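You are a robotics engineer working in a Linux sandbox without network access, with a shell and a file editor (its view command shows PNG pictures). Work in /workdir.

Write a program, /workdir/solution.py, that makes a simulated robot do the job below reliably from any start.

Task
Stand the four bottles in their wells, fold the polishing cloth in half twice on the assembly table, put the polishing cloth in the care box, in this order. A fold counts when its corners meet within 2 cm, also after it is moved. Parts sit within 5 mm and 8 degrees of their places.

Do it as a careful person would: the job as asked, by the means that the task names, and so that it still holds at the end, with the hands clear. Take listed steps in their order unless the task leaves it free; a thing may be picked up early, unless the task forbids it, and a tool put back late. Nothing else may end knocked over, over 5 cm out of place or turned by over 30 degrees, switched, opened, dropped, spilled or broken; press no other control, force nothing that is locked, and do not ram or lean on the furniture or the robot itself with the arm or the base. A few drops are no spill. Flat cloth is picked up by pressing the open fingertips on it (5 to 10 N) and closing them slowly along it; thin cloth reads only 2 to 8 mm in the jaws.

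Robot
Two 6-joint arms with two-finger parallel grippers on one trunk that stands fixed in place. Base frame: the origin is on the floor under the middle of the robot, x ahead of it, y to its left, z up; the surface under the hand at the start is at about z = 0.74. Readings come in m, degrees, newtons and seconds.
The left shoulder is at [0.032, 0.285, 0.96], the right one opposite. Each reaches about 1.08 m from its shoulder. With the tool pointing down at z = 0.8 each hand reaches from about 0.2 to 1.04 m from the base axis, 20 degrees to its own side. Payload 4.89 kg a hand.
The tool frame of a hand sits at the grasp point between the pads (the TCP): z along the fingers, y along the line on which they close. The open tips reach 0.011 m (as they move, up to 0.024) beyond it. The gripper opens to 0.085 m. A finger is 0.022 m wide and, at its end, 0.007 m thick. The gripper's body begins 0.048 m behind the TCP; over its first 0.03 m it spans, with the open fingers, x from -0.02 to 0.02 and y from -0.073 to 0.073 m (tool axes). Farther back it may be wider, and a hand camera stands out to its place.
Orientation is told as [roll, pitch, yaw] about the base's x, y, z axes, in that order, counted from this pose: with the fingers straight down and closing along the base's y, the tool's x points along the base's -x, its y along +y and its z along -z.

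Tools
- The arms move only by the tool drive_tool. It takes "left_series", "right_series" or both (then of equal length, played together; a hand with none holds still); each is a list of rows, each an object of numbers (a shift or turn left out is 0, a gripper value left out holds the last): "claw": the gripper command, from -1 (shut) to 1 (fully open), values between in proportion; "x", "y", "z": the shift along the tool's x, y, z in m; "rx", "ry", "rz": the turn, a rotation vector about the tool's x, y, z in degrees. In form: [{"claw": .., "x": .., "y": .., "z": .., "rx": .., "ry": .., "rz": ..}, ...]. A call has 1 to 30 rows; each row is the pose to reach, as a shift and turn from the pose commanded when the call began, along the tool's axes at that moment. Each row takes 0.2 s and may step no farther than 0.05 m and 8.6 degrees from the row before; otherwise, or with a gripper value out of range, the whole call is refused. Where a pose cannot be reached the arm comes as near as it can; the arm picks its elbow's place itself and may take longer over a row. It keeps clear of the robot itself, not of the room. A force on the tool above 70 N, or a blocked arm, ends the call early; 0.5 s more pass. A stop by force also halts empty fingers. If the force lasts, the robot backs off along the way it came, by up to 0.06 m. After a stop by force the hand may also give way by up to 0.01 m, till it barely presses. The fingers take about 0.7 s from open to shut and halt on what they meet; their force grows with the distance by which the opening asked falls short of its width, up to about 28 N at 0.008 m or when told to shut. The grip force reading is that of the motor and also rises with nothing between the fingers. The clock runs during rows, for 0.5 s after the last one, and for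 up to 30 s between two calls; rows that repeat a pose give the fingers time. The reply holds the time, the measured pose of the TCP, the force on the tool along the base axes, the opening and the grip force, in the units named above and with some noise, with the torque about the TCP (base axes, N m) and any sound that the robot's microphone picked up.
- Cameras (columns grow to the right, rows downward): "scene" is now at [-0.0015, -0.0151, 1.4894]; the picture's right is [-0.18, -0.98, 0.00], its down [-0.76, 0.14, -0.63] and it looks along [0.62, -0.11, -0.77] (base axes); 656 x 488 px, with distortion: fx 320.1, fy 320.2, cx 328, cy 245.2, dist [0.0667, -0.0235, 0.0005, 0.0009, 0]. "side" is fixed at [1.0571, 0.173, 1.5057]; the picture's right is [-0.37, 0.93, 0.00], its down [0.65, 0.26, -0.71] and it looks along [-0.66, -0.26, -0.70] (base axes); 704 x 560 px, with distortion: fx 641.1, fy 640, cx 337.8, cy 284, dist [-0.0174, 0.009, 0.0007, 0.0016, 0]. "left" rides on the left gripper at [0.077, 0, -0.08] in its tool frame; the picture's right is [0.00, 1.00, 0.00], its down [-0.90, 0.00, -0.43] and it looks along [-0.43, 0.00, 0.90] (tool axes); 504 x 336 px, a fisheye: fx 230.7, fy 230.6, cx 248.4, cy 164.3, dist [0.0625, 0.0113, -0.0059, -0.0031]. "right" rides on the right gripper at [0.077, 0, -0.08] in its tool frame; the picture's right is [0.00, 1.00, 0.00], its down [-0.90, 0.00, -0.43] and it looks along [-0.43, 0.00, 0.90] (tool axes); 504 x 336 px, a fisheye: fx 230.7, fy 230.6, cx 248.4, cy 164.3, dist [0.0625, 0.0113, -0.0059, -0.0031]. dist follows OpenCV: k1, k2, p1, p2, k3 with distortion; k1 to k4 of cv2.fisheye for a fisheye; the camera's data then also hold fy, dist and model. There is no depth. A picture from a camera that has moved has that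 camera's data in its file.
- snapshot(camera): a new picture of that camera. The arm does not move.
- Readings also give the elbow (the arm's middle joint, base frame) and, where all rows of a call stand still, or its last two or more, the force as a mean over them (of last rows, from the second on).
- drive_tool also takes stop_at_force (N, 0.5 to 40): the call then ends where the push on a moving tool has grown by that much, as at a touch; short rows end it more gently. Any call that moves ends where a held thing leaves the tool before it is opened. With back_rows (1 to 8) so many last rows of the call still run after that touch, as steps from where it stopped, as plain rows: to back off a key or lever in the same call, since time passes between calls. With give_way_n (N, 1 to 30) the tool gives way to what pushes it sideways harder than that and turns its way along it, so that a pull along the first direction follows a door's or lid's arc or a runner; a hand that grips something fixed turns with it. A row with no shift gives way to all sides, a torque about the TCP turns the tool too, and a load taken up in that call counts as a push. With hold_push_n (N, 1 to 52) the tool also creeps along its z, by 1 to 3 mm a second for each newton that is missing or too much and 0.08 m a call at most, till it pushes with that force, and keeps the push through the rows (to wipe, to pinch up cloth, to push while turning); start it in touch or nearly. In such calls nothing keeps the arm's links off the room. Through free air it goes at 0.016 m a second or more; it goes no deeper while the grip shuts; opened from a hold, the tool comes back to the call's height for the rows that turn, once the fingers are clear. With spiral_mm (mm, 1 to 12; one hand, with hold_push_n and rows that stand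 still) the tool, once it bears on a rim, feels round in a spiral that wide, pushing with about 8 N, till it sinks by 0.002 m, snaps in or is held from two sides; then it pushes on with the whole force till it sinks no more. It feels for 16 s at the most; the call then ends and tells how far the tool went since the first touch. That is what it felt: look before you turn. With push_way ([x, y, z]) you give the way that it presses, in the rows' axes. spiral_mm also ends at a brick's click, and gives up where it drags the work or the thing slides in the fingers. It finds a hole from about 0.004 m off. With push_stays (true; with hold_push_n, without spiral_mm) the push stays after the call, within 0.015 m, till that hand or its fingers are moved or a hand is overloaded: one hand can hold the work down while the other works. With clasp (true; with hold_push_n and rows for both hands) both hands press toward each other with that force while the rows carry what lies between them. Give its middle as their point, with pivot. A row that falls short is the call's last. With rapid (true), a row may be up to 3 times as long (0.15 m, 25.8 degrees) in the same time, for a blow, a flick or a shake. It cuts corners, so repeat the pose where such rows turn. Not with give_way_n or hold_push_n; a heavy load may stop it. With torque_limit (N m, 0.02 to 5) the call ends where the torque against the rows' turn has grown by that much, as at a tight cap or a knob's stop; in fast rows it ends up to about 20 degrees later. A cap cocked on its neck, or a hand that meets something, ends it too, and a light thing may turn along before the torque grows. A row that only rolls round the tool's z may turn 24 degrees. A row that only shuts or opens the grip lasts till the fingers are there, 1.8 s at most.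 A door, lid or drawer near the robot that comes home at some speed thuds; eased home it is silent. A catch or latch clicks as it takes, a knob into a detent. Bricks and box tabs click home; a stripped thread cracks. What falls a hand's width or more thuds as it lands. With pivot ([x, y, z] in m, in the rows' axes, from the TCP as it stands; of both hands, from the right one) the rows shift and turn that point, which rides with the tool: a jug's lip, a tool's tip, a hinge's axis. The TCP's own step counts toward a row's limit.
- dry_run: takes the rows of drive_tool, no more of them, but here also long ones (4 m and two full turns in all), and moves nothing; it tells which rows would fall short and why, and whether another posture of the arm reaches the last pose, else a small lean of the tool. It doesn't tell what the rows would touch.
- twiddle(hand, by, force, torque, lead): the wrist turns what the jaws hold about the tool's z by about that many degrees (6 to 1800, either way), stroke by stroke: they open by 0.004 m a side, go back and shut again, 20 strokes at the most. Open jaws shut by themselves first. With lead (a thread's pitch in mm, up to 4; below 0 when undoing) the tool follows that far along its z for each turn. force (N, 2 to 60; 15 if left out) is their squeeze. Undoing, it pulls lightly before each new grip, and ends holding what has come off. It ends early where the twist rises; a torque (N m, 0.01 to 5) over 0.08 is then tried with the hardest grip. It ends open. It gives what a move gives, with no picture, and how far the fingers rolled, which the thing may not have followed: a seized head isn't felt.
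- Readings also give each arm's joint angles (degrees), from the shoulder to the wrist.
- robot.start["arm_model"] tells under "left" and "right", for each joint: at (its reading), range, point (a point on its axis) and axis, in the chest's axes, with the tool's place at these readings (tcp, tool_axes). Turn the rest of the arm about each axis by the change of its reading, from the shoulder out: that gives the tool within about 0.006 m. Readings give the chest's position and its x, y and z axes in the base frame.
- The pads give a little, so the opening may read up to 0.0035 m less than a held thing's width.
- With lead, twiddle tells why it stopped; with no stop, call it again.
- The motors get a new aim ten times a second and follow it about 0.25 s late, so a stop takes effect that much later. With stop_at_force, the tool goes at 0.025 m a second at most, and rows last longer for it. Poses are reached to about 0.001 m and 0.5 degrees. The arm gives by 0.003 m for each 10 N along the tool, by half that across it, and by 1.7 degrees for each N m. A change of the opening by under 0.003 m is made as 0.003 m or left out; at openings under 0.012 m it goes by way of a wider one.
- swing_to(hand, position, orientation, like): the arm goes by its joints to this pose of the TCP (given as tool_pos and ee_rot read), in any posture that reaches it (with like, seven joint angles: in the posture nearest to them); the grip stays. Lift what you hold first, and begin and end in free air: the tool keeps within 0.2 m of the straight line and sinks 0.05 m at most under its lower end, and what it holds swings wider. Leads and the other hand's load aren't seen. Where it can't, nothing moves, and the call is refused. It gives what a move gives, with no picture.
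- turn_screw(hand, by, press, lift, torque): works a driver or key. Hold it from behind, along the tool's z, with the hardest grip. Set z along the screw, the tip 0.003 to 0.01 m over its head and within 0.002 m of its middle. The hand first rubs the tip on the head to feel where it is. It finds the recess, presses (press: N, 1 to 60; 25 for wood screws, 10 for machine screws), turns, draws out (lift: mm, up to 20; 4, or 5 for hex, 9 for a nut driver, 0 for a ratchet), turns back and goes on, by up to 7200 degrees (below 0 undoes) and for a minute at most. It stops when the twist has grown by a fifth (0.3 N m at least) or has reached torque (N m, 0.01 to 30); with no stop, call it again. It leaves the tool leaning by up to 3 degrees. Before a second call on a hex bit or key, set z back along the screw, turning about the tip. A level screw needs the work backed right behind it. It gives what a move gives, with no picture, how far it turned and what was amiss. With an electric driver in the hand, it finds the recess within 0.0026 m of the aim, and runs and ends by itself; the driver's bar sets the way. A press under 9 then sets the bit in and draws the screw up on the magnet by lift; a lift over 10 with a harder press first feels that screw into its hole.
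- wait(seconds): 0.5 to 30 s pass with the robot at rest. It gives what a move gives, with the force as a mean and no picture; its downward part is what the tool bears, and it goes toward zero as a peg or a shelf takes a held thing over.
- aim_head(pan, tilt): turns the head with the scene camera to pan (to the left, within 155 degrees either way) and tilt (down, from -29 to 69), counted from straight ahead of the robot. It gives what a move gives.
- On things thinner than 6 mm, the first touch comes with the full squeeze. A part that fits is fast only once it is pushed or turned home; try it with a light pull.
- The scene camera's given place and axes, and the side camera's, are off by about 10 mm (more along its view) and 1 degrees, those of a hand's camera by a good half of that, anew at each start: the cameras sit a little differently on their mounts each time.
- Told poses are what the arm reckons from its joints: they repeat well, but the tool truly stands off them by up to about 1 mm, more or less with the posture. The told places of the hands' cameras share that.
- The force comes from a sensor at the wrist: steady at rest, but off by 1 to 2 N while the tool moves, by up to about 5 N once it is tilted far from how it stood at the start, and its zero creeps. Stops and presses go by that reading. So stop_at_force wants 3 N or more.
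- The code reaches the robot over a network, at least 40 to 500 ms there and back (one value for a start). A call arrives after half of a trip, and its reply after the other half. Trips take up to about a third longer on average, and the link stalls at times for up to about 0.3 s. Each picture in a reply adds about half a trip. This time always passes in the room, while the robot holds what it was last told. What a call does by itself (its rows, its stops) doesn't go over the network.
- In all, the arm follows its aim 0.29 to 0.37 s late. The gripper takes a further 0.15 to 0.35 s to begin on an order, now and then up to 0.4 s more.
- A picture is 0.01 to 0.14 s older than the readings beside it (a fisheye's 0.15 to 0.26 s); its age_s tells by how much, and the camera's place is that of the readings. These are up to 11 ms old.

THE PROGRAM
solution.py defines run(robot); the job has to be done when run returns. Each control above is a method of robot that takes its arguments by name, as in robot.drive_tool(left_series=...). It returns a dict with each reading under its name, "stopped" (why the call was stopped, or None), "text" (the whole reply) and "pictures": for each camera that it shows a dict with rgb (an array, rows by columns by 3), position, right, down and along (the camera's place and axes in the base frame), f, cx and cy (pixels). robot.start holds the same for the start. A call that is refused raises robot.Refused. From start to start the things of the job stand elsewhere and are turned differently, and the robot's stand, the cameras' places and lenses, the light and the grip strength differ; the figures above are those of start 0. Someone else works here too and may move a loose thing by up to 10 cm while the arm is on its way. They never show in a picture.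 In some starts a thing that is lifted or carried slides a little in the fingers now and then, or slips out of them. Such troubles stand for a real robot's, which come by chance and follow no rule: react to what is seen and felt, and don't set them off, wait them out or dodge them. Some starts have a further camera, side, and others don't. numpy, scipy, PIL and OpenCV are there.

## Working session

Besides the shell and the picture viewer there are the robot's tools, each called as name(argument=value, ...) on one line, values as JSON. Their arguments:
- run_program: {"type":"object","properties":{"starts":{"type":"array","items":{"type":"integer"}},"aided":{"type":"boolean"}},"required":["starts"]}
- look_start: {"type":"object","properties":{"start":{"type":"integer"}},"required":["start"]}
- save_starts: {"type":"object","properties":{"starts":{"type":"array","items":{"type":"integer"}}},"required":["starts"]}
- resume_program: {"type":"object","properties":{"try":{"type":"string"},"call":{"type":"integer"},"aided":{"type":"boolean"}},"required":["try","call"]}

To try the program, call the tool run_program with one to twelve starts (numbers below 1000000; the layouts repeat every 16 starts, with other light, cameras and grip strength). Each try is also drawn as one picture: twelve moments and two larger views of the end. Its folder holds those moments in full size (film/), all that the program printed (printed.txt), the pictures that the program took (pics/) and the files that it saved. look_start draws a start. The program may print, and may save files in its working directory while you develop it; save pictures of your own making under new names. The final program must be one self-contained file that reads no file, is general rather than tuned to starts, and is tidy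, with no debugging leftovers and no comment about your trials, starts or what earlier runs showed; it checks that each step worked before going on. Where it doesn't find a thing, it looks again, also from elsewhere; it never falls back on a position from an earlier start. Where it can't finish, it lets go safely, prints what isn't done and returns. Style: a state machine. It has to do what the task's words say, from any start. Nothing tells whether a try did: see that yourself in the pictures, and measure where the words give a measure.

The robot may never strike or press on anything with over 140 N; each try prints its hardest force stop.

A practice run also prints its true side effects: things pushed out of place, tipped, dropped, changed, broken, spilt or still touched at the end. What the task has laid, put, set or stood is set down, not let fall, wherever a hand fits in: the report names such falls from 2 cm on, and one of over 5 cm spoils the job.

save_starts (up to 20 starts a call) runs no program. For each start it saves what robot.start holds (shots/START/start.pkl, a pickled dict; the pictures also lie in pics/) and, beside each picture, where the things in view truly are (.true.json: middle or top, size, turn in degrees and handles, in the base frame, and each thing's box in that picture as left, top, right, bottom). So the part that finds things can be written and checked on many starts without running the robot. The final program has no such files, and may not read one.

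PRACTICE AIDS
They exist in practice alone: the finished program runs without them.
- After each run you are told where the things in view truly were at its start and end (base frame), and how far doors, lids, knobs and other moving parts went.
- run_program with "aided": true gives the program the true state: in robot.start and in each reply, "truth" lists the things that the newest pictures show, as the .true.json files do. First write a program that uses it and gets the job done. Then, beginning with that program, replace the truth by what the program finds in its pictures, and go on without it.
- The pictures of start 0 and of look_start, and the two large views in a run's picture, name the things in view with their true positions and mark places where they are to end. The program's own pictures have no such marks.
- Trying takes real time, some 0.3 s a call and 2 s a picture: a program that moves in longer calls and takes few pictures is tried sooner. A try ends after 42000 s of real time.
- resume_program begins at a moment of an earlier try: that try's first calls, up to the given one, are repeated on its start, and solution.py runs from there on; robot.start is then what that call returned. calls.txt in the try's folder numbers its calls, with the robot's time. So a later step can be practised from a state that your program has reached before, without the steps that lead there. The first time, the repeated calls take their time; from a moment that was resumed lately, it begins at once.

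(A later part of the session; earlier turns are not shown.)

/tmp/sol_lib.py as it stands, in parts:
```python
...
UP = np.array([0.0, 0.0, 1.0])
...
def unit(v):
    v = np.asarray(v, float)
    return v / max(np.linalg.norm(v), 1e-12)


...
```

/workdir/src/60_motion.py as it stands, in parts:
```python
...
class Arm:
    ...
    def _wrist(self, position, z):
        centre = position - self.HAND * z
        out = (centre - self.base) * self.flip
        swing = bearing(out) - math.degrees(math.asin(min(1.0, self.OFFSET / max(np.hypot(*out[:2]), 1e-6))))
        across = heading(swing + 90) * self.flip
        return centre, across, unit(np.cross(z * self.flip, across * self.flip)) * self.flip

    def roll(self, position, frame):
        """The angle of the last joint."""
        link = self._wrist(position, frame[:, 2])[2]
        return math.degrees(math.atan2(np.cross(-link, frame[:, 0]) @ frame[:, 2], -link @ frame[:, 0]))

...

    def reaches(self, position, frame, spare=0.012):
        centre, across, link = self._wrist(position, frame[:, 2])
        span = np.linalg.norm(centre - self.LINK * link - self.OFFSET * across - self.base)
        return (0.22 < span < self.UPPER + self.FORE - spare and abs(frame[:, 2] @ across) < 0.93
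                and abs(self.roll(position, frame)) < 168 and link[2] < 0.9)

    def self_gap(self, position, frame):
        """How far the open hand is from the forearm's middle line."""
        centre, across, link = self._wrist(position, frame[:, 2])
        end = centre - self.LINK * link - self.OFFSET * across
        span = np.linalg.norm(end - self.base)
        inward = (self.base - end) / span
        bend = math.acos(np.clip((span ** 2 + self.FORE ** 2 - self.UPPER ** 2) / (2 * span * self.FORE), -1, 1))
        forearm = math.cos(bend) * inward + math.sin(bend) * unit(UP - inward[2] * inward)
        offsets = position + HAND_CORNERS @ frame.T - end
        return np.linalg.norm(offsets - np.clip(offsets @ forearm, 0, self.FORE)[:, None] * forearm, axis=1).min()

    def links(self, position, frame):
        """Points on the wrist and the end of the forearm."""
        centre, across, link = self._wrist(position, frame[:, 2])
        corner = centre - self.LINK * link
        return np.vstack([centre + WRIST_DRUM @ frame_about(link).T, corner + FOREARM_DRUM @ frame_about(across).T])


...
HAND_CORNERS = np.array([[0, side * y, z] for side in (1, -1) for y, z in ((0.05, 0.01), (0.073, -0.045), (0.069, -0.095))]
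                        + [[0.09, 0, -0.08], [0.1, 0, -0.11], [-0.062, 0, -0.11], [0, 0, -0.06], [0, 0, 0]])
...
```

```bash
cd /workdir && cat src/80_job.py; grep -n "== fold\|sq " runs/064_start35/printed.txt
```

```text
# ---------------------------------------------------------------- the job

MOST_STEPS, MOST_TROUBLES = 110, 10
PARK = {LEFT: (np.array([0.42, 0.5, 1.05]), rpy()), RIGHT: (np.array([0.45, -0.4, 1.05]), rpy())}
FIRST_LOOKS = [{LEFT: (np.array([x, 0.2, 1.08]), rpy(0, pitch, 0)), RIGHT: (np.array([x, -0.25, 1.08]), rpy(0, pitch, 0))}
               for x, pitch in ((0.6, 20), (0.5, 10), (0.68, 30))]


class Handling:
    """What the states share: the robot, what is known of the room, and ways to look and to get about."""

    def __init__(self, robot):
        self.rig, self.room = Rig(robot), Room()
        self.kind = self.grasp = self.held = None
        self.cloth_at = self.outline = self.corners = None
        self.folds, self.lower, self.pinching, self.layered, self.stowed = 0, [], [], False, False
        self.overview, self.tries = [], collections.Counter()

    def travel(self, arm, goal, opening=None, pause=0):
        """Take the hand, and a bottle that it holds, over what is in the way to the goal."""
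        rig = self.rig
        load = self.held if arm is RIGHT else None
        width = max(rig.width(arm), opening or 0.0)
        way = route(self.room, arm, rig.told[arm], goal, width, load)
        if way is None:
            middle = at(arm.base + 0.62 * unit((goal[0] - arm.base) * [1, 1, 0]), 1.02)
            middle = middle, arm.rolled(middle, -UP, arm.roll(*goal))
            first = route(self.room, arm, rig.told[arm], middle, width, load, gap=0.004)
            second = route(self.room, arm, middle, goal, width, load, gap=0.004)
            if first is None or second is None:
                raise Trouble(f"no free way for the {arm.name} hand")
            way = first + second
        rig.go({arm: [(*pose, None) for pose in way[:-1]] + [(*goal, opening)]}, pause=pause)

    def glide(self, goals, opening=None):
        """Take empty hands high over the table to their goals, and let them come to rest."""
        rig = self.rig
        rig.go({arm: [(at(position, max(position[2], CRUISE)), frame, width)
                      for (position, frame), width in ((rig.told[arm], None), (goal, opening))] + [goal]
                for arm, goal in goals.items()}, pause=1)

    def look(self, arm, spot, height, pitch=22.0):
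        """A shot from about this height over the spot, or from as near to there as the arm reaches."""
        frame = rpy(0, pitch, 0)
        self.glide({arm: within_reach(arm, at(spot, height) - frame @ CAMERA_AT, frame)}, OPEN)
        return self.rig.shot(arm)

    def find_bottles(self, shots, kinds):
        """Update these bottles from the shots; one that isn't seen is forgotten."""
        room = self.room
        for kind in kinds:
            room.bottles.pop(kind.name, None)
        for kind in kinds:
            bottle = find_bottle(shots, kind, room)
            if bottle is not None:
                room.bottles[kind.name] = bottle

    def look_over_table(self):
        """Look over the table from several places and find the box, the bottles and the cloth."""
        room = self.room
        side = room.box.point(-0.116, 0.22, 0.0)
        shots = [self.look(RIGHT, side + shift, 1.1) for shift in ([-0.06, 0.04, 0], [0.2, 0.02, 0], [0.1, -0.17, 0])]
        self.locate_box(shots)
        room.map_cloth(shots)
        self.find_bottles(shots, KINDS)
        for shift in ([0.0, 0.3, 0], [0.3, 0.15, 0], [0.0, -0.35, 0], [-0.15, 0.0, 0]):
            missing = [kind for kind in KINDS if kind.name not in room.bottles]
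            if missing:
                shots += [self.look(RIGHT, side + shift + offset, 1.08) for offset in ([0, 0, 0], [0.08, -0.08, 0])]
                self.find_bottles(shots[-3:], missing)
        room.map_table(shots + self.overview[1:])
        room.map_cloth(shots)

    def locate_box(self, shots):
        """Fit the box by its empty wells or, if they are not where they were, search for it anew."""
        room = self.room
        empty = [kind for kind in KINDS if not self.placed(kind)]
        bottles = [room.bottles[kind.name] for kind in KINDS if kind not in empty]
        box, share = refine_box(shots, room.box, empty, bottles) if empty else (room.box, 0.0)
        if share < 0.6:
            box = find_box(shots, bottles)
            if box is None:
                raise Trouble("the care box is not seen")
            if empty:
                box = refine_box(shots, box, empty, bottles)[0]
            elif np.linalg.norm(box.origin - room.box.origin) < 0.012:
                box = room.box
        if not any(room.bottles):
            room.board = box
        room.box = box

    def placed(self, kind):
        return kind.name in self.room.bottles and self.room.box.holds(self.room.bottles[kind.name])

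    def bottles_stand(self, shot):
        """Whether each bottle stands in its well, by the shot or, where that leaves a doubt, by a wider look."""
        room = self.room
        if not all(rate_bottle([Evidence(shot, kind, room.others(kind))], Bottle(kind, room.box.well(kind), UP)).match > 0.3
                   for kind in KINDS):
            self.look_over_table()
        return all(map(self.placed, KINDS))

    def check_hold(self):
        """See that the bottle is in the fingers and, if it has slid there, how it now sits."""
        rig, held = self.rig, self.held
        if abs(rig.width(RIGHT) - 2 * held.kind.radius + 0.001) > 0.0045:
            raise Trouble(f"the {held.kind.name} bottle is not held by its body")
        found = find_held(rig.shot(RIGHT, in_tool_frame(rig.picture(RIGHT))), held)
        if found.match > 0.6 and (np.linalg.norm(found.foot - held.foot) > 0.008 or angle(found.axis, held.axis) > 5):
            self.held = found

    def let_go(self, opening, retreat):
        """Open the right hand, and leave the bottle where it now is."""
        rig = self.rig
        self.room.bottles[self.kind.name] = from_tool(self.held, rig.pose(RIGHT))
        rig.grip({RIGHT: opening})
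        self.held = None
        rig.go({RIGHT: [rig.shifted(RIGHT, shift) for shift in retreat]}, pause=1)


class BottleStates(Handling):

    def calibrate(self):
        """Learn each hand camera's mount error and colour cast, and find the care box."""
        rig, room = self.rig, self.room
        for looks in FIRST_LOOKS:
            rig.go({arm: [(at(rig.told[arm][0], max(1.05, rig.told[arm][0][2])), rig.told[arm][1], OPEN), (*pose, OPEN)]
                    for arm, pose in looks.items()}, pause=2)
            pictures = {arm: rig.picture(arm) for arm in looks}
            for arm, picture in pictures.items():
                if rig.fix.get(arm) is None:
                    rig.fix[arm], rig.tint[arm] = calibrate_mount(picture), wood_tint(picture)
            if all(fix is not None for fix in rig.fix.values()):
                self.overview = [rig.shot(arm, pictures[arm]) for arm in (RIGHT, LEFT)]
                room.box = room.board = find_box(self.overview)
                if room.box is not None:
                    room.map_table(self.overview)
                    rig.go({LEFT: [PARK[LEFT]]})
                    return self.survey
        raise Trouble("the care box or the robot's own fingers are not seen")

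    def survey(self):
        """Find out where everything is."""
        self.look_over_table()
        return self.choose_bottle

    def choose_bottle(self):
        """Pick the bottle that is easiest to take next, standing ones first; after a miss, pick another way."""
        room = self.room
        left = [kind for kind in KINDS if not self.placed(kind)]
        if not left:
            return self.check_result if self.stowed else self.find_cloth
        choices = []
        for kind in left:
            if kind.name in room.bottles:
                ways, misses = grasps(room, room.bottles[kind.name]), max(0, self.tries[kind] - 1)
                for grasp in ways[2 * misses % max(len(ways), 1):][:6]:
                    direct = grasp.slant == 0 or grasp.slant < 90 and upright_place(room, grasp.held, grasp.pose)
                    merit = grasp.merit + 0.02 * (grasp.slant == 0) + 0.03 * bool(direct) + 0.05 * kind.height
                    choices.append((merit - 0.02 * misses, kind, grasp))
                    if direct:
                        break
        if not choices:
            return self.make_room
        _, self.kind, self.grasp = max(choices, key=lambda choice: choice[0])
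        return self.take_bottle

    def make_room(self):
        """Where the fingers fit beside no bottle, slide a lying one away from what hems it in."""
        rig, room = self.rig, self.room
        slide = best_slide(room, [kind for kind in KINDS if kind.name in room.bottles and not self.placed(kind)])
        if slide is None:
            raise Trouble("no bottle that is left is seen within reach")
        self.kind, (position, frame), shift = slide
        bottle = room.bottles[self.kind.name]
        self.travel(RIGHT, (position + 0.06 * UP, frame), 1.5 * self.kind.radius, pause=3)
        seen = self.see_bottle(bottle)
        if seen is not None:
            position = position + (seen.middle - bottle.middle) * [1, 1, 0]
            rig.go({RIGHT: [(position + 0.012 * UP, frame)]})
            idle = rig.force(RIGHT)[2]
            if rig.move({RIGHT: [(position - 0.006 * UP, frame)]}, step=0.004, stop_at_force=3):
                rig.press({RIGHT: idle + 7.0})
                rig.go({RIGHT: [rig.shifted(RIGHT, shift)]}, step=0.008, pause=1)
            rig.move({RIGHT: [rig.shifted(RIGHT, 0.06 * UP)]}, step=0.02)
        return self.survey

    def see_bottle(self, bottle):
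        """The bottle as the right hand sees it from close by; None if it or another one has moved."""
        shot = self.rig.shot(RIGHT)
        evidence = [Evidence(shot, bottle.kind, self.room.others(bottle.kind))]
        seen = rate_bottle(evidence, bottle) if 8 < bottle.tilt < 82 else settle_bottle(evidence, bottle)
        moved = seen.match < 0.5 or np.linalg.norm(seen.middle - bottle.middle) > 0.012 or self.others_moved(shot)
        return None if moved else seen

    def take_bottle(self):
        """Look at the bottle from right over it, then grip and lift it."""
        rig, room, kind, grasp = self.rig, self.room, self.kind, self.grasp
        self.tries[kind] += 1
        bottle = room.bottles[kind.name]
        top = bottle.place(np.vstack([kind.body, kind.cap]))[:, 2].max()
        hover = at(grasp.pose[0], top + 0.05), grasp.pose[1]
        self.travel(RIGHT, hover, grasp.width, pause=3)
        seen = self.see_bottle(bottle)
        if seen is None:
            return self.survey
        room.bottles[kind.name] = seen
        frame = turn_onto(bottle.axis, seen.axis) @ grasp.pose[1]
        position = pose_for(grasp.held, frame, seen.foot)[0]
        rig.go({RIGHT: [(at(position, top + 0.035), frame)]})
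        if rig.move({RIGHT: [(position, frame)]}, step=0.02, stop_at_force=5):
            raise Trouble(f"the hand met something at the {kind.name} bottle")
        rig.grip({RIGHT: 0.0})
        self.held, grasp.pose = grasp.held, (position, frame)
        rig.go({RIGHT: [rig.shifted(RIGHT, 0.035 * UP)]}, step=0.02, pause=1)
        self.check_hold()
        return self.insert_bottle if grasp.slant == 0 else self.set_bottle_down

    def others_moved(self, shot):
        """Whether a loose bottle that should show clearly in the shot is no longer there."""
        for other in self.room.others(self.kind):
            if not self.placed(other.kind) and np.linalg.norm(other.middle - shot.lens.place) < 0.3:
                evidence = Evidence(shot, other.kind, self.room.others(other.kind))
                shows = sample(evidence.known, shot.lens.project(other.place(other.kind.body))).mean()
                if shows > 0.8 and fit_bottle([evidence], other, np.eye(3)[:2], []).match < 0.2:
                    return True
        return False

    def set_bottle_down(self):
        """Stand the held bottle on a free spot or, failing that, lay it where it can be taken better."""
        rig, room = self.rig, self.room
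        goal = upright_place(room, self.held, rig.told[RIGHT]) if self.grasp.slant < 90 else None
        upright = goal is not None
        goal = goal or lying_place(room, self.held, rig.told[RIGHT])
        if goal is None:
            raise Trouble(f"no free place for the {self.kind.name} bottle")
        aim = from_tool(self.held, goal)
        self.travel(RIGHT, (goal[0] + 0.025 * UP, goal[1]), pause=1)
        self.check_hold()
        frame = turn_onto(goal[1] @ self.held.axis, aim.axis) @ goal[1]
        position = pose_for(self.held, frame, aim.foot)[0]
        rig.go({RIGHT: [(position + 0.012 * UP, frame)]}, step=0.02)
        rig.move({RIGHT: [(position - 0.006 * UP, frame)]}, step=0.004, stop_at_force=3)
        back = -0.05 * frame[:, 2]
        self.let_go(OPEN if upright else self.grasp.width, [back, back + 0.05 * UP])
        self.room.bottles[self.kind.name] = aim
        self.tries[self.kind] -= upright
        return self.choose_bottle

    def insert_bottle(self):
        """Carry the held bottle over its well, look at both, and lower it in."""
        rig, room, kind = self.rig, self.room, self.kind
        frame = well_frame(room, self.held, rig.told[RIGHT])
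        if frame is None:
            raise Trouble(f"no room for the hand at the {kind.name} well")
        peek = room.box.well(kind, BLOCK_TOP + 0.075) - 0.03 * frame[:, 0]
        while clearance(room, RIGHT, pose_for(self.held, frame, peek), rig.width(RIGHT), kind, self.held) < 0.012:
            peek = peek + 0.01 * UP
        self.travel(RIGHT, pose_for(self.held, frame, peek), pause=2)
        self.check_hold()
        shot = rig.shot(RIGHT)
        in_view = room.others(kind) + [from_tool(self.held, rig.pose(RIGHT))]
        empty = [k for k in KINDS if not self.placed(k)]
        box, share = refine_box([shot], room.box, empty, in_view)
        if share < 0.55:
            box = find_box([shot], in_view)
            if box is not None:
                box, share = refine_box([shot], box, empty, in_view)
            if share < 0.55:
                raise Trouble(f"the {kind.name} well is not seen")
        shift = box.well(kind) - room.box.well(kind)
        for other in room.others(kind):
            if self.placed(other.kind):
                room.bottles[other.kind.name] = Bottle(other.kind, box.well(other.kind), UP)
        room.box = box
        if np.linalg.norm(shift) > 0.008:
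            return self.insert_bottle
        well = refine_box([shot], box, [kind], in_view, spans=(1.5,))[0].well(kind)
        frame = turn_onto(frame @ self.held.axis, UP) @ frame
        rig.go({RIGHT: [pose_for(self.held, frame, at(well, z)) for z in (peek[2], BLOCK_TOP + 0.009)]}, pause=2)
        rig.trim(RIGHT)
        self.lower_into_well()
        top = BOX_FLOOR + kind.height
        self.let_go(2 * kind.radius + 0.009, [(max(top, BOX_FLOOR + 0.124) + 0.045 - rig.told[RIGHT][0][2]) * UP])
        return self.check_well

    def lower_into_well(self):
        """Go down till the bottle stands on the box's floor; where it meets the rim, feel on which side."""
        rig = self.rig
        idle = rig.force(RIGHT), rig.moment(RIGHT)
        for attempt in range(6):
            foot = from_tool(self.held, rig.pose(RIGHT)).foot
            rig.move({RIGHT: [rig.shifted(RIGHT, (BOX_FLOOR - 0.006 - foot[2]) * UP)]}, step=0.005, stop_at_force=5)
            foot = from_tool(self.held, rig.pose(RIGHT)).foot
            if foot[2] < BOX_FLOOR + 0.005:
                return
            rig.move({RIGHT: [rig.shifted(RIGHT, -0.0025 * UP)]}, pause=2)
            force, moment = rig.force(RIGHT) - idle[0], rig.moment(RIGHT) - idle[1]
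            lever = foot - rig.pose(RIGHT)[0]
            if force[2] > 2 and foot[2] < BLOCK_TOP - 0.012 and np.hypot(*force[:2]) < 0.3 * force[2]:
                return
            if foot[2] > BLOCK_TOP - 0.012 and force[2] > 2:
                away = unit(np.cross(moment - np.cross(lever, force), UP))
                rig.go({RIGHT: [rig.shifted(RIGHT, 0.006 * UP), rig.shifted(RIGHT, 0.006 * UP + 0.002 * away)]})
            else:
                rig.move({RIGHT: [rig.shifted(RIGHT, np.clip(force * [1, 1, 0] * 0.0002, -0.0015, 0.0015))]})
        raise Trouble(f"the {self.kind.name} bottle does not go into its well")

    def check_well(self):
        """See from above that the bottle stands in its well."""
        room, kind = self.room, self.kind
        evidence = [Evidence(self.rig.shot(RIGHT), kind, room.others(kind))]
        room.bottles[kind.name] = rate_bottle(evidence, Bottle(kind, room.box.well(kind), UP))
        return self.choose_bottle if room.bottles[kind.name].match > 0.35 else self.survey
85:  == fold1 c2-c1 [ 3.  4. 10.] c3-c0 [-2. 13.  9.] max 13 CLOTH (531 -109 3) (542 212 3) (545 216 13) (529 -96 12) open 0.52 top 0.759
93:  == fold2 c0-c1 [-4. -4. 18.] c3-c1 [-6. -3. 10.] c2-c1 [3. 4. 5.] max 11 CLOTH (535 190 21) (539 194 3) (542 198 8) (533 191 13) open 0.27 top 0.777
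104:      sq r(708 -385 238)F(-1.6 -0.4 -0.1)w85.1 CLOTH (557 -324 36) (569 -323 19) (572 -321 24) (567 -323 30) open 0.27 top 0.792 [0.642, -0.399, 0.769] [0.634, -0.384, 0.756]
107:      sq r(596 -355 91)F(-1.1 0.8 0.5)w0.0 CLOTH (557 -324 36) (569 -323 19) (572 -321 24) (567 -323 30) open 0.27 top 0.792 [0.642, -0.399, 0.769] [0.634, -0.384, 0.756]
108:      sq r(596 -355 91)F(-1.1 0.8 0.5)w0.0 CLOTH (557 -324 36) (569 -323 19) (572 -321 24) (567 -323 30) open 0.27 top 0.792 [0.642, -0.399, 0.769] [0.634, -0.384, 0.756]
109:      sq r(596 -299 56)F(-0.7 -1.5 2.2)w0.0 CLOTH (559 -275 38) (572 -275 19) (576 -274 25) (570 -274 30) open 0.26 top 0.791 [0.634, -0.354, 0.769] [0.634, -0.384, 0.756]
110:      sq r(596 -299 91)F(-0.3 0.9 0.6)w0.0 CLOTH (559 -275 38) (572 -275 19) (576 -275 24) (570 -275 30) open 0.27 top 0.790 [0.634, -0.355, 0.769] [0.634, -0.384, 0.756]
111:      sq r(643 -357 91)F(-0.9 0.9 0.3)w0.0 CLOTH (559 -275 38) (572 -275 19) (576 -275 24) (570 -275 30) open 0.27 top 0.790 [0.634, -0.355, 0.769] [0.634, -0.384, 0.756]
112:      sq r(636 -385 56)F(-0.8 1.5 2.1)w0.0 CLOTH (556 -294 36) (571 -294 19) (574 -294 25) (568 -294 30) open 0.27 top 0.791 [0.627, -0.381, 0.769] [0.634, -0.384, 0.756]
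113:      sq r(636 -385 90)F(-1.4 0.6 0.0)w0.0 CLOTH (556 -294 36) (571 -294 19) (574 -294 25) (568 -294 30) open 0.27 top 0.791 [0.627, -0.381, 0.769] [0.634, -0.384, 0.756]
```

```bash
cd /workdir && python3 - <<'E'
import re
p='src/60_motion.py'; s=open(p).read()
a=s.index('    def reaches(self'); b=s.index('    def links(self')
s=s[:a]+'''    def reaches(self, position, frame, spare=0.012):
        """Whether the arm takes this pose within its joints' ranges, clear of the trunk and of itself."""
        centre, across, link = self._wrist(position, frame[:, 2])
        end = centre - self.LINK * link - self.OFFSET * across
        bent, from_trunk = frame[:, 2] @ across, min(math.hypot(*centre[:2]), math.hypot(*end[:2]))
        return (0.27 < np.linalg.norm(end - self.base) < self.UPPER + self.FORE - spare and abs(bent) < 0.93
                and abs(self.roll(position, frame)) < 168 and from_trunk > 0.14
                and link[2] < (0.9 if from_trunk > 0.3 else 0.7)
                and (bent > -0.78 or self._off_forearm(position + HAND_CORNERS @ frame.T, end) > 0.082))

    def _off_forearm(self, points, end):
        """The least distance of the points from the middle line of the forearm that ends there."""
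        span = np.linalg.norm(end - self.base)
        inward = (self.base - end) / span
        bend = math.acos(np.clip((span ** 2 + self.FORE ** 2 - self.UPPER ** 2) / (2 * span * self.FORE), -1, 1))
        forearm = math.cos(bend) * inward + math.sin(bend) * unit(UP - inward[2] * inward)
        offsets = points - end
        return np.linalg.norm(offsets - np.clip(offsets @ forearm, 0, self.FORE)[:, None] * forearm, axis=1).min()

'''+s[b:]
open(p,'w').write(s)
E
ls dev; head -30 runs/064_start42/calls.txt | cut -c1-250; cat dev/hooks.py
```

```text
base.py
build.sh
data.py
dry.py
e1.py
e10.py
e11.py
e12.py
e13.py
e14.py
e15.py
e3.py
exp1.py
exp10.py
exp11.py
exp12.py
exp2.py
exp3.py
exp4.py
exp5.py
exp6.py
exp7.py
exp8.py
exp9.py
fingerba.py
h2.py
harness.py
hooks.py
k.py
mont.py
nobottles.py
p.py
queue
sol_015.py
src_v1
src_v2
src_v3
src_v4
st0.py
t_bottles.py
t_cloth0.py
t_cloth1.py
t_cloth2.py
t_cloth3.py
t_dry.py
t_dry2.py
t_held.py
t_ob.py
t_plan.py
t_reach.py
t_room.py
t_survey.py
vc.py
views.py
vr.py
vw.py
vz.py
wellba.py
1 2.2 s drive_tool
2 2.2 s snapshot
3 2.3 s snapshot
4 6.5 s drive_tool
5 8.1 s drive_tool
6 8.1 s snapshot
7 10.1 s drive_tool
8 10.2 s snapshot
9 12.2 s drive_tool
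10 12.2 s snapshot
11 23.1 s drive_tool
12 23.2 s snapshot
13 24.3 s drive_tool
14 28.0 s drive_tool
15 30.2 s drive_tool
16 31.6 s drive_tool
17 31.6 s snapshot
18 34.0 s drive_tool
19 34.0 s snapshot
20 34.2 s snapshot
21 36.1 s drive_tool
22 37.2 s drive_tool
23 39.9 s drive_tool
24 41.3 s drive_tool
25 42.8 s drive_tool
26 42.9 s snapshot
27 49.7 s drive_tool
28 49.7 s snapshot
29 50.9 s drive_tool
30 52.9 s drive_tool


# ======== dev hooks
import pickle, time, traceback
np.set_printoptions(precision=4, suppress=True, linewidth=250)
_N = [0]; _CALLS = [0]
def _truth(rig, name):
    for t in rig.reply.get('truth', []) or []:
        if t['name'].startswith(name): return t
class _Spy:
    def __init__(s, r): s.r = r; s.start = r.start; s.Refused = r.Refused
    def __getattr__(s, n):
        f = getattr(s.r, n)
        def g(**k):
            _CALLS[0] += 1; return f(**k)
        return g
_init = Rig.__init__
Rig.__init__ = lambda self, robot: _init(self, _Spy(robot))
def _picture(self, arm):
    r = self.robot.snapshot(camera=arm.name); p = r['pictures'][arm.name]; _N[0] += 1
    if r.get('truth') is not None: self.reply['truth'] = r['truth']
    pickle.dump((p, r.get('truth'), {k: v for k, v in self.reply.items() if k not in ('pictures', 'arm_model')}, {a.name: f for a, f in self.fix.items()}, {a.name: f for a, f in self.tint.items()}), open('p%03d_%s.pkl' % (_N[0], arm.name), 'wb'))
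    return p
Rig.picture = _picture
def _hands(rig, arms): return ' '.join('%s(%.0f %.0f %.0f)F(%.1f %.1f %.1f)w%.1f' % (a.name[0], *((rig.pose(a)[0] - [0, 0, .74]) * 1000), *rig.force(a), rig.width(a) * 1000) for a in arms)
_play = Rig.play
_VERB = [False]; _SQ = [False]
def _dplay(self, steps, **o):
    s = _play(self, steps, **o)
    if _SQ[0]: print('      sq', _hands(self, steps), _cloth(self), (_truth(self, 'polishing cloth') or {}).get('centre'), (_truth(self, 'care box') or {}).get('top'))
    if s or o or _VERB[0]: print('      play', o, _hands(self, steps), (s or '')[:70])
    return s
Rig.play = _dplay
def _cloth(rig):
    t = _truth(rig, 'polishing cloth')
    if not t: return ''
    c = np.array(t['own_corners'])
    return 'CLOTH %s open %.2f top %.3f' % (' '.join('(%.0f %.0f %.0f)' % tuple((p - [0, 0, 0.74]) * 1000) for p in c), t['lies_open'], t['top_z'])
def _rel(job, tag=''):
    t = _truth(job.rig, 'polishing cloth')
    if not t: return
    c = np.array(t['own_corners']) * 1000
    half = max(np.linalg.norm((c[a] - c[b])[:2]) for a in range(4) for b in range(a)) > 120
    pairs = [(a, b) for a in range(4) for b in range(4) if a != b and np.linalg.norm((c[a] - c[b])[:2]) < 120 and (c[a, 2], a) > (c[b, 2], b)]
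    low = np.argsort(c[:, 2])
    show = sorted(pairs, key=lambda p: -c[p[0], 1]) if half else [(a, low[0]) for a in low[:0:-1]]
    print('  ==', tag, *['c%d-c%d %s' % (a, b, (c[a] - c[b]).round()) for a, b in show], 'max %.0f' % max([0] + [np.linalg.norm((c[a] - c[b])[:2]) for a, b in pairs]), _cloth(job.rig))
_T0 = time.time()
_FOUND = [None]; _fh = find_held
def find_held(v, g):
    _FOUND[0] = _fh(v, g); return _FOUND[0]
def _wrap(cls, name, state):
    f = getattr(cls, name)
    @functools.wraps(f)
    def g(self, *a, **k):
        if state: print('[%5.0f real, t %5.1f, call %d, pic %d] %s %s' % (time.time() - _T0, self.rig.reply['time_s'], _CALLS[0], _N[0], name, self.kind.name if self.kind and 'bottle' in name else ''), flush=True)
        _VERB[0] = False
        if state and name not in ('finish', 'free_hands', 'put_bottle_back', 'put_cloth_down') and (time.time() - _T0 > 3900 or name == 'drag_cloth' and _NODRAG): print('   DEV STOP'); return self.finish
        if state: _SQ[0] = name == 'square_cloth'
        try: r = f(self, *a, **k)
        finally:
            _VERB[0] = False
            if name == 'lay_down' and self.folds == 2: _rel(self)
            if name == 'fold': _rel(self, 'fold%d' % self.folds)
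            if name in ('pinch', 'carry', 'release'): print('    %s call %d pic %d' % (name, _CALLS[0], _N[0]), _hands(self.rig, self.pinching), _cloth(self.rig))
        if name == 'look_over_table':
            print('   box', self.room.box.origin, '%.1f' % self.room.box.yaw, *['| %s %s t%.0f m%.2f' % (n, b.middle, b.tilt, b.match) for n, b in self.room.bottles.items()])
        if name == 'choose_bottle' and r.__name__ == 'take_bottle': print('   ', self.kind.name, 'slant', self.grasp.slant, 'merit %.3f w %.3f' % (self.grasp.merit, self.grasp.width), self.grasp.pose[0], to_rpy(self.grasp.pose[1]).round())
        if name == 'check_hold':
            t = _truth(self.rig, self.kind.name + ' bottle'); b = from_tool(self.held, self.rig.pose(RIGHT)); fd = _FOUND[0]
            print('    hold pic %d' % _N[0], 'found-planned', ((fd.foot - self.grasp.held.foot) * 1000).round(1), '%.1f deg m%.2f' % (angle(fd.axis, self.grasp.held.axis), fd.match), 'ADOPTED' if fd is self.held else '', 'w %.4f' % self.rig.width(RIGHT), ('err', ((b.middle - t['centre']) * 1000).round(1), t['tilt'], round(b.tilt, 1)) if t else '')
        if name == 'make_room': print('    slid', self.kind.name, _truth(self.rig, self.kind.name + ' bottle'))
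        if name == 'check_well': print('     m%.2f' % self.room.bottles[self.kind.name].match)
        if name == 'lies_in_box': print('    rect', (np.array(cv2.minAreaRect(self.outline.ring[:, :2].astype(np.float32))[1]) * 1000).round(), 'area %.4f outside %.4f' % (self.outline.area, self.room.box.outside(self.outline.ring).max()), r); _rel(self, 'box')
        if name == 'inspect_cloth':
            print('    seen', None if self.corners is None else (' '.join('(%.0f %.0f)' % tuple(p[:2] * 1000) for p in self.corners), (sides_of(self.corners) * 1000).round()), 'area %.4f' % self.outline.area, _cloth(self.rig))
        if name == 'fold': print('    lower', [(c[:2] * 1000).round() for c, _ in self.lower])
        return r
    setattr(cls, name, g)
_HELP = ['check_hold', 'lower_into_well', 'pinch', 'carry', 'release', 'lay_down', 'fold', 'look_at_cloth', 'look_over_table', 'lies_in_box', 'look_into_box']
for _n in {n for c in Job.__mro__ if c not in (object, Handling) for n, v in vars(c).items() if callable(v) and not n.startswith('_') and v.__code__.co_argcount == 1} | set(_HELP):
    _wrap(Job, _n, _n not in _HELP)
MOST_TROUBLES = 3; _NODRAG = True
```

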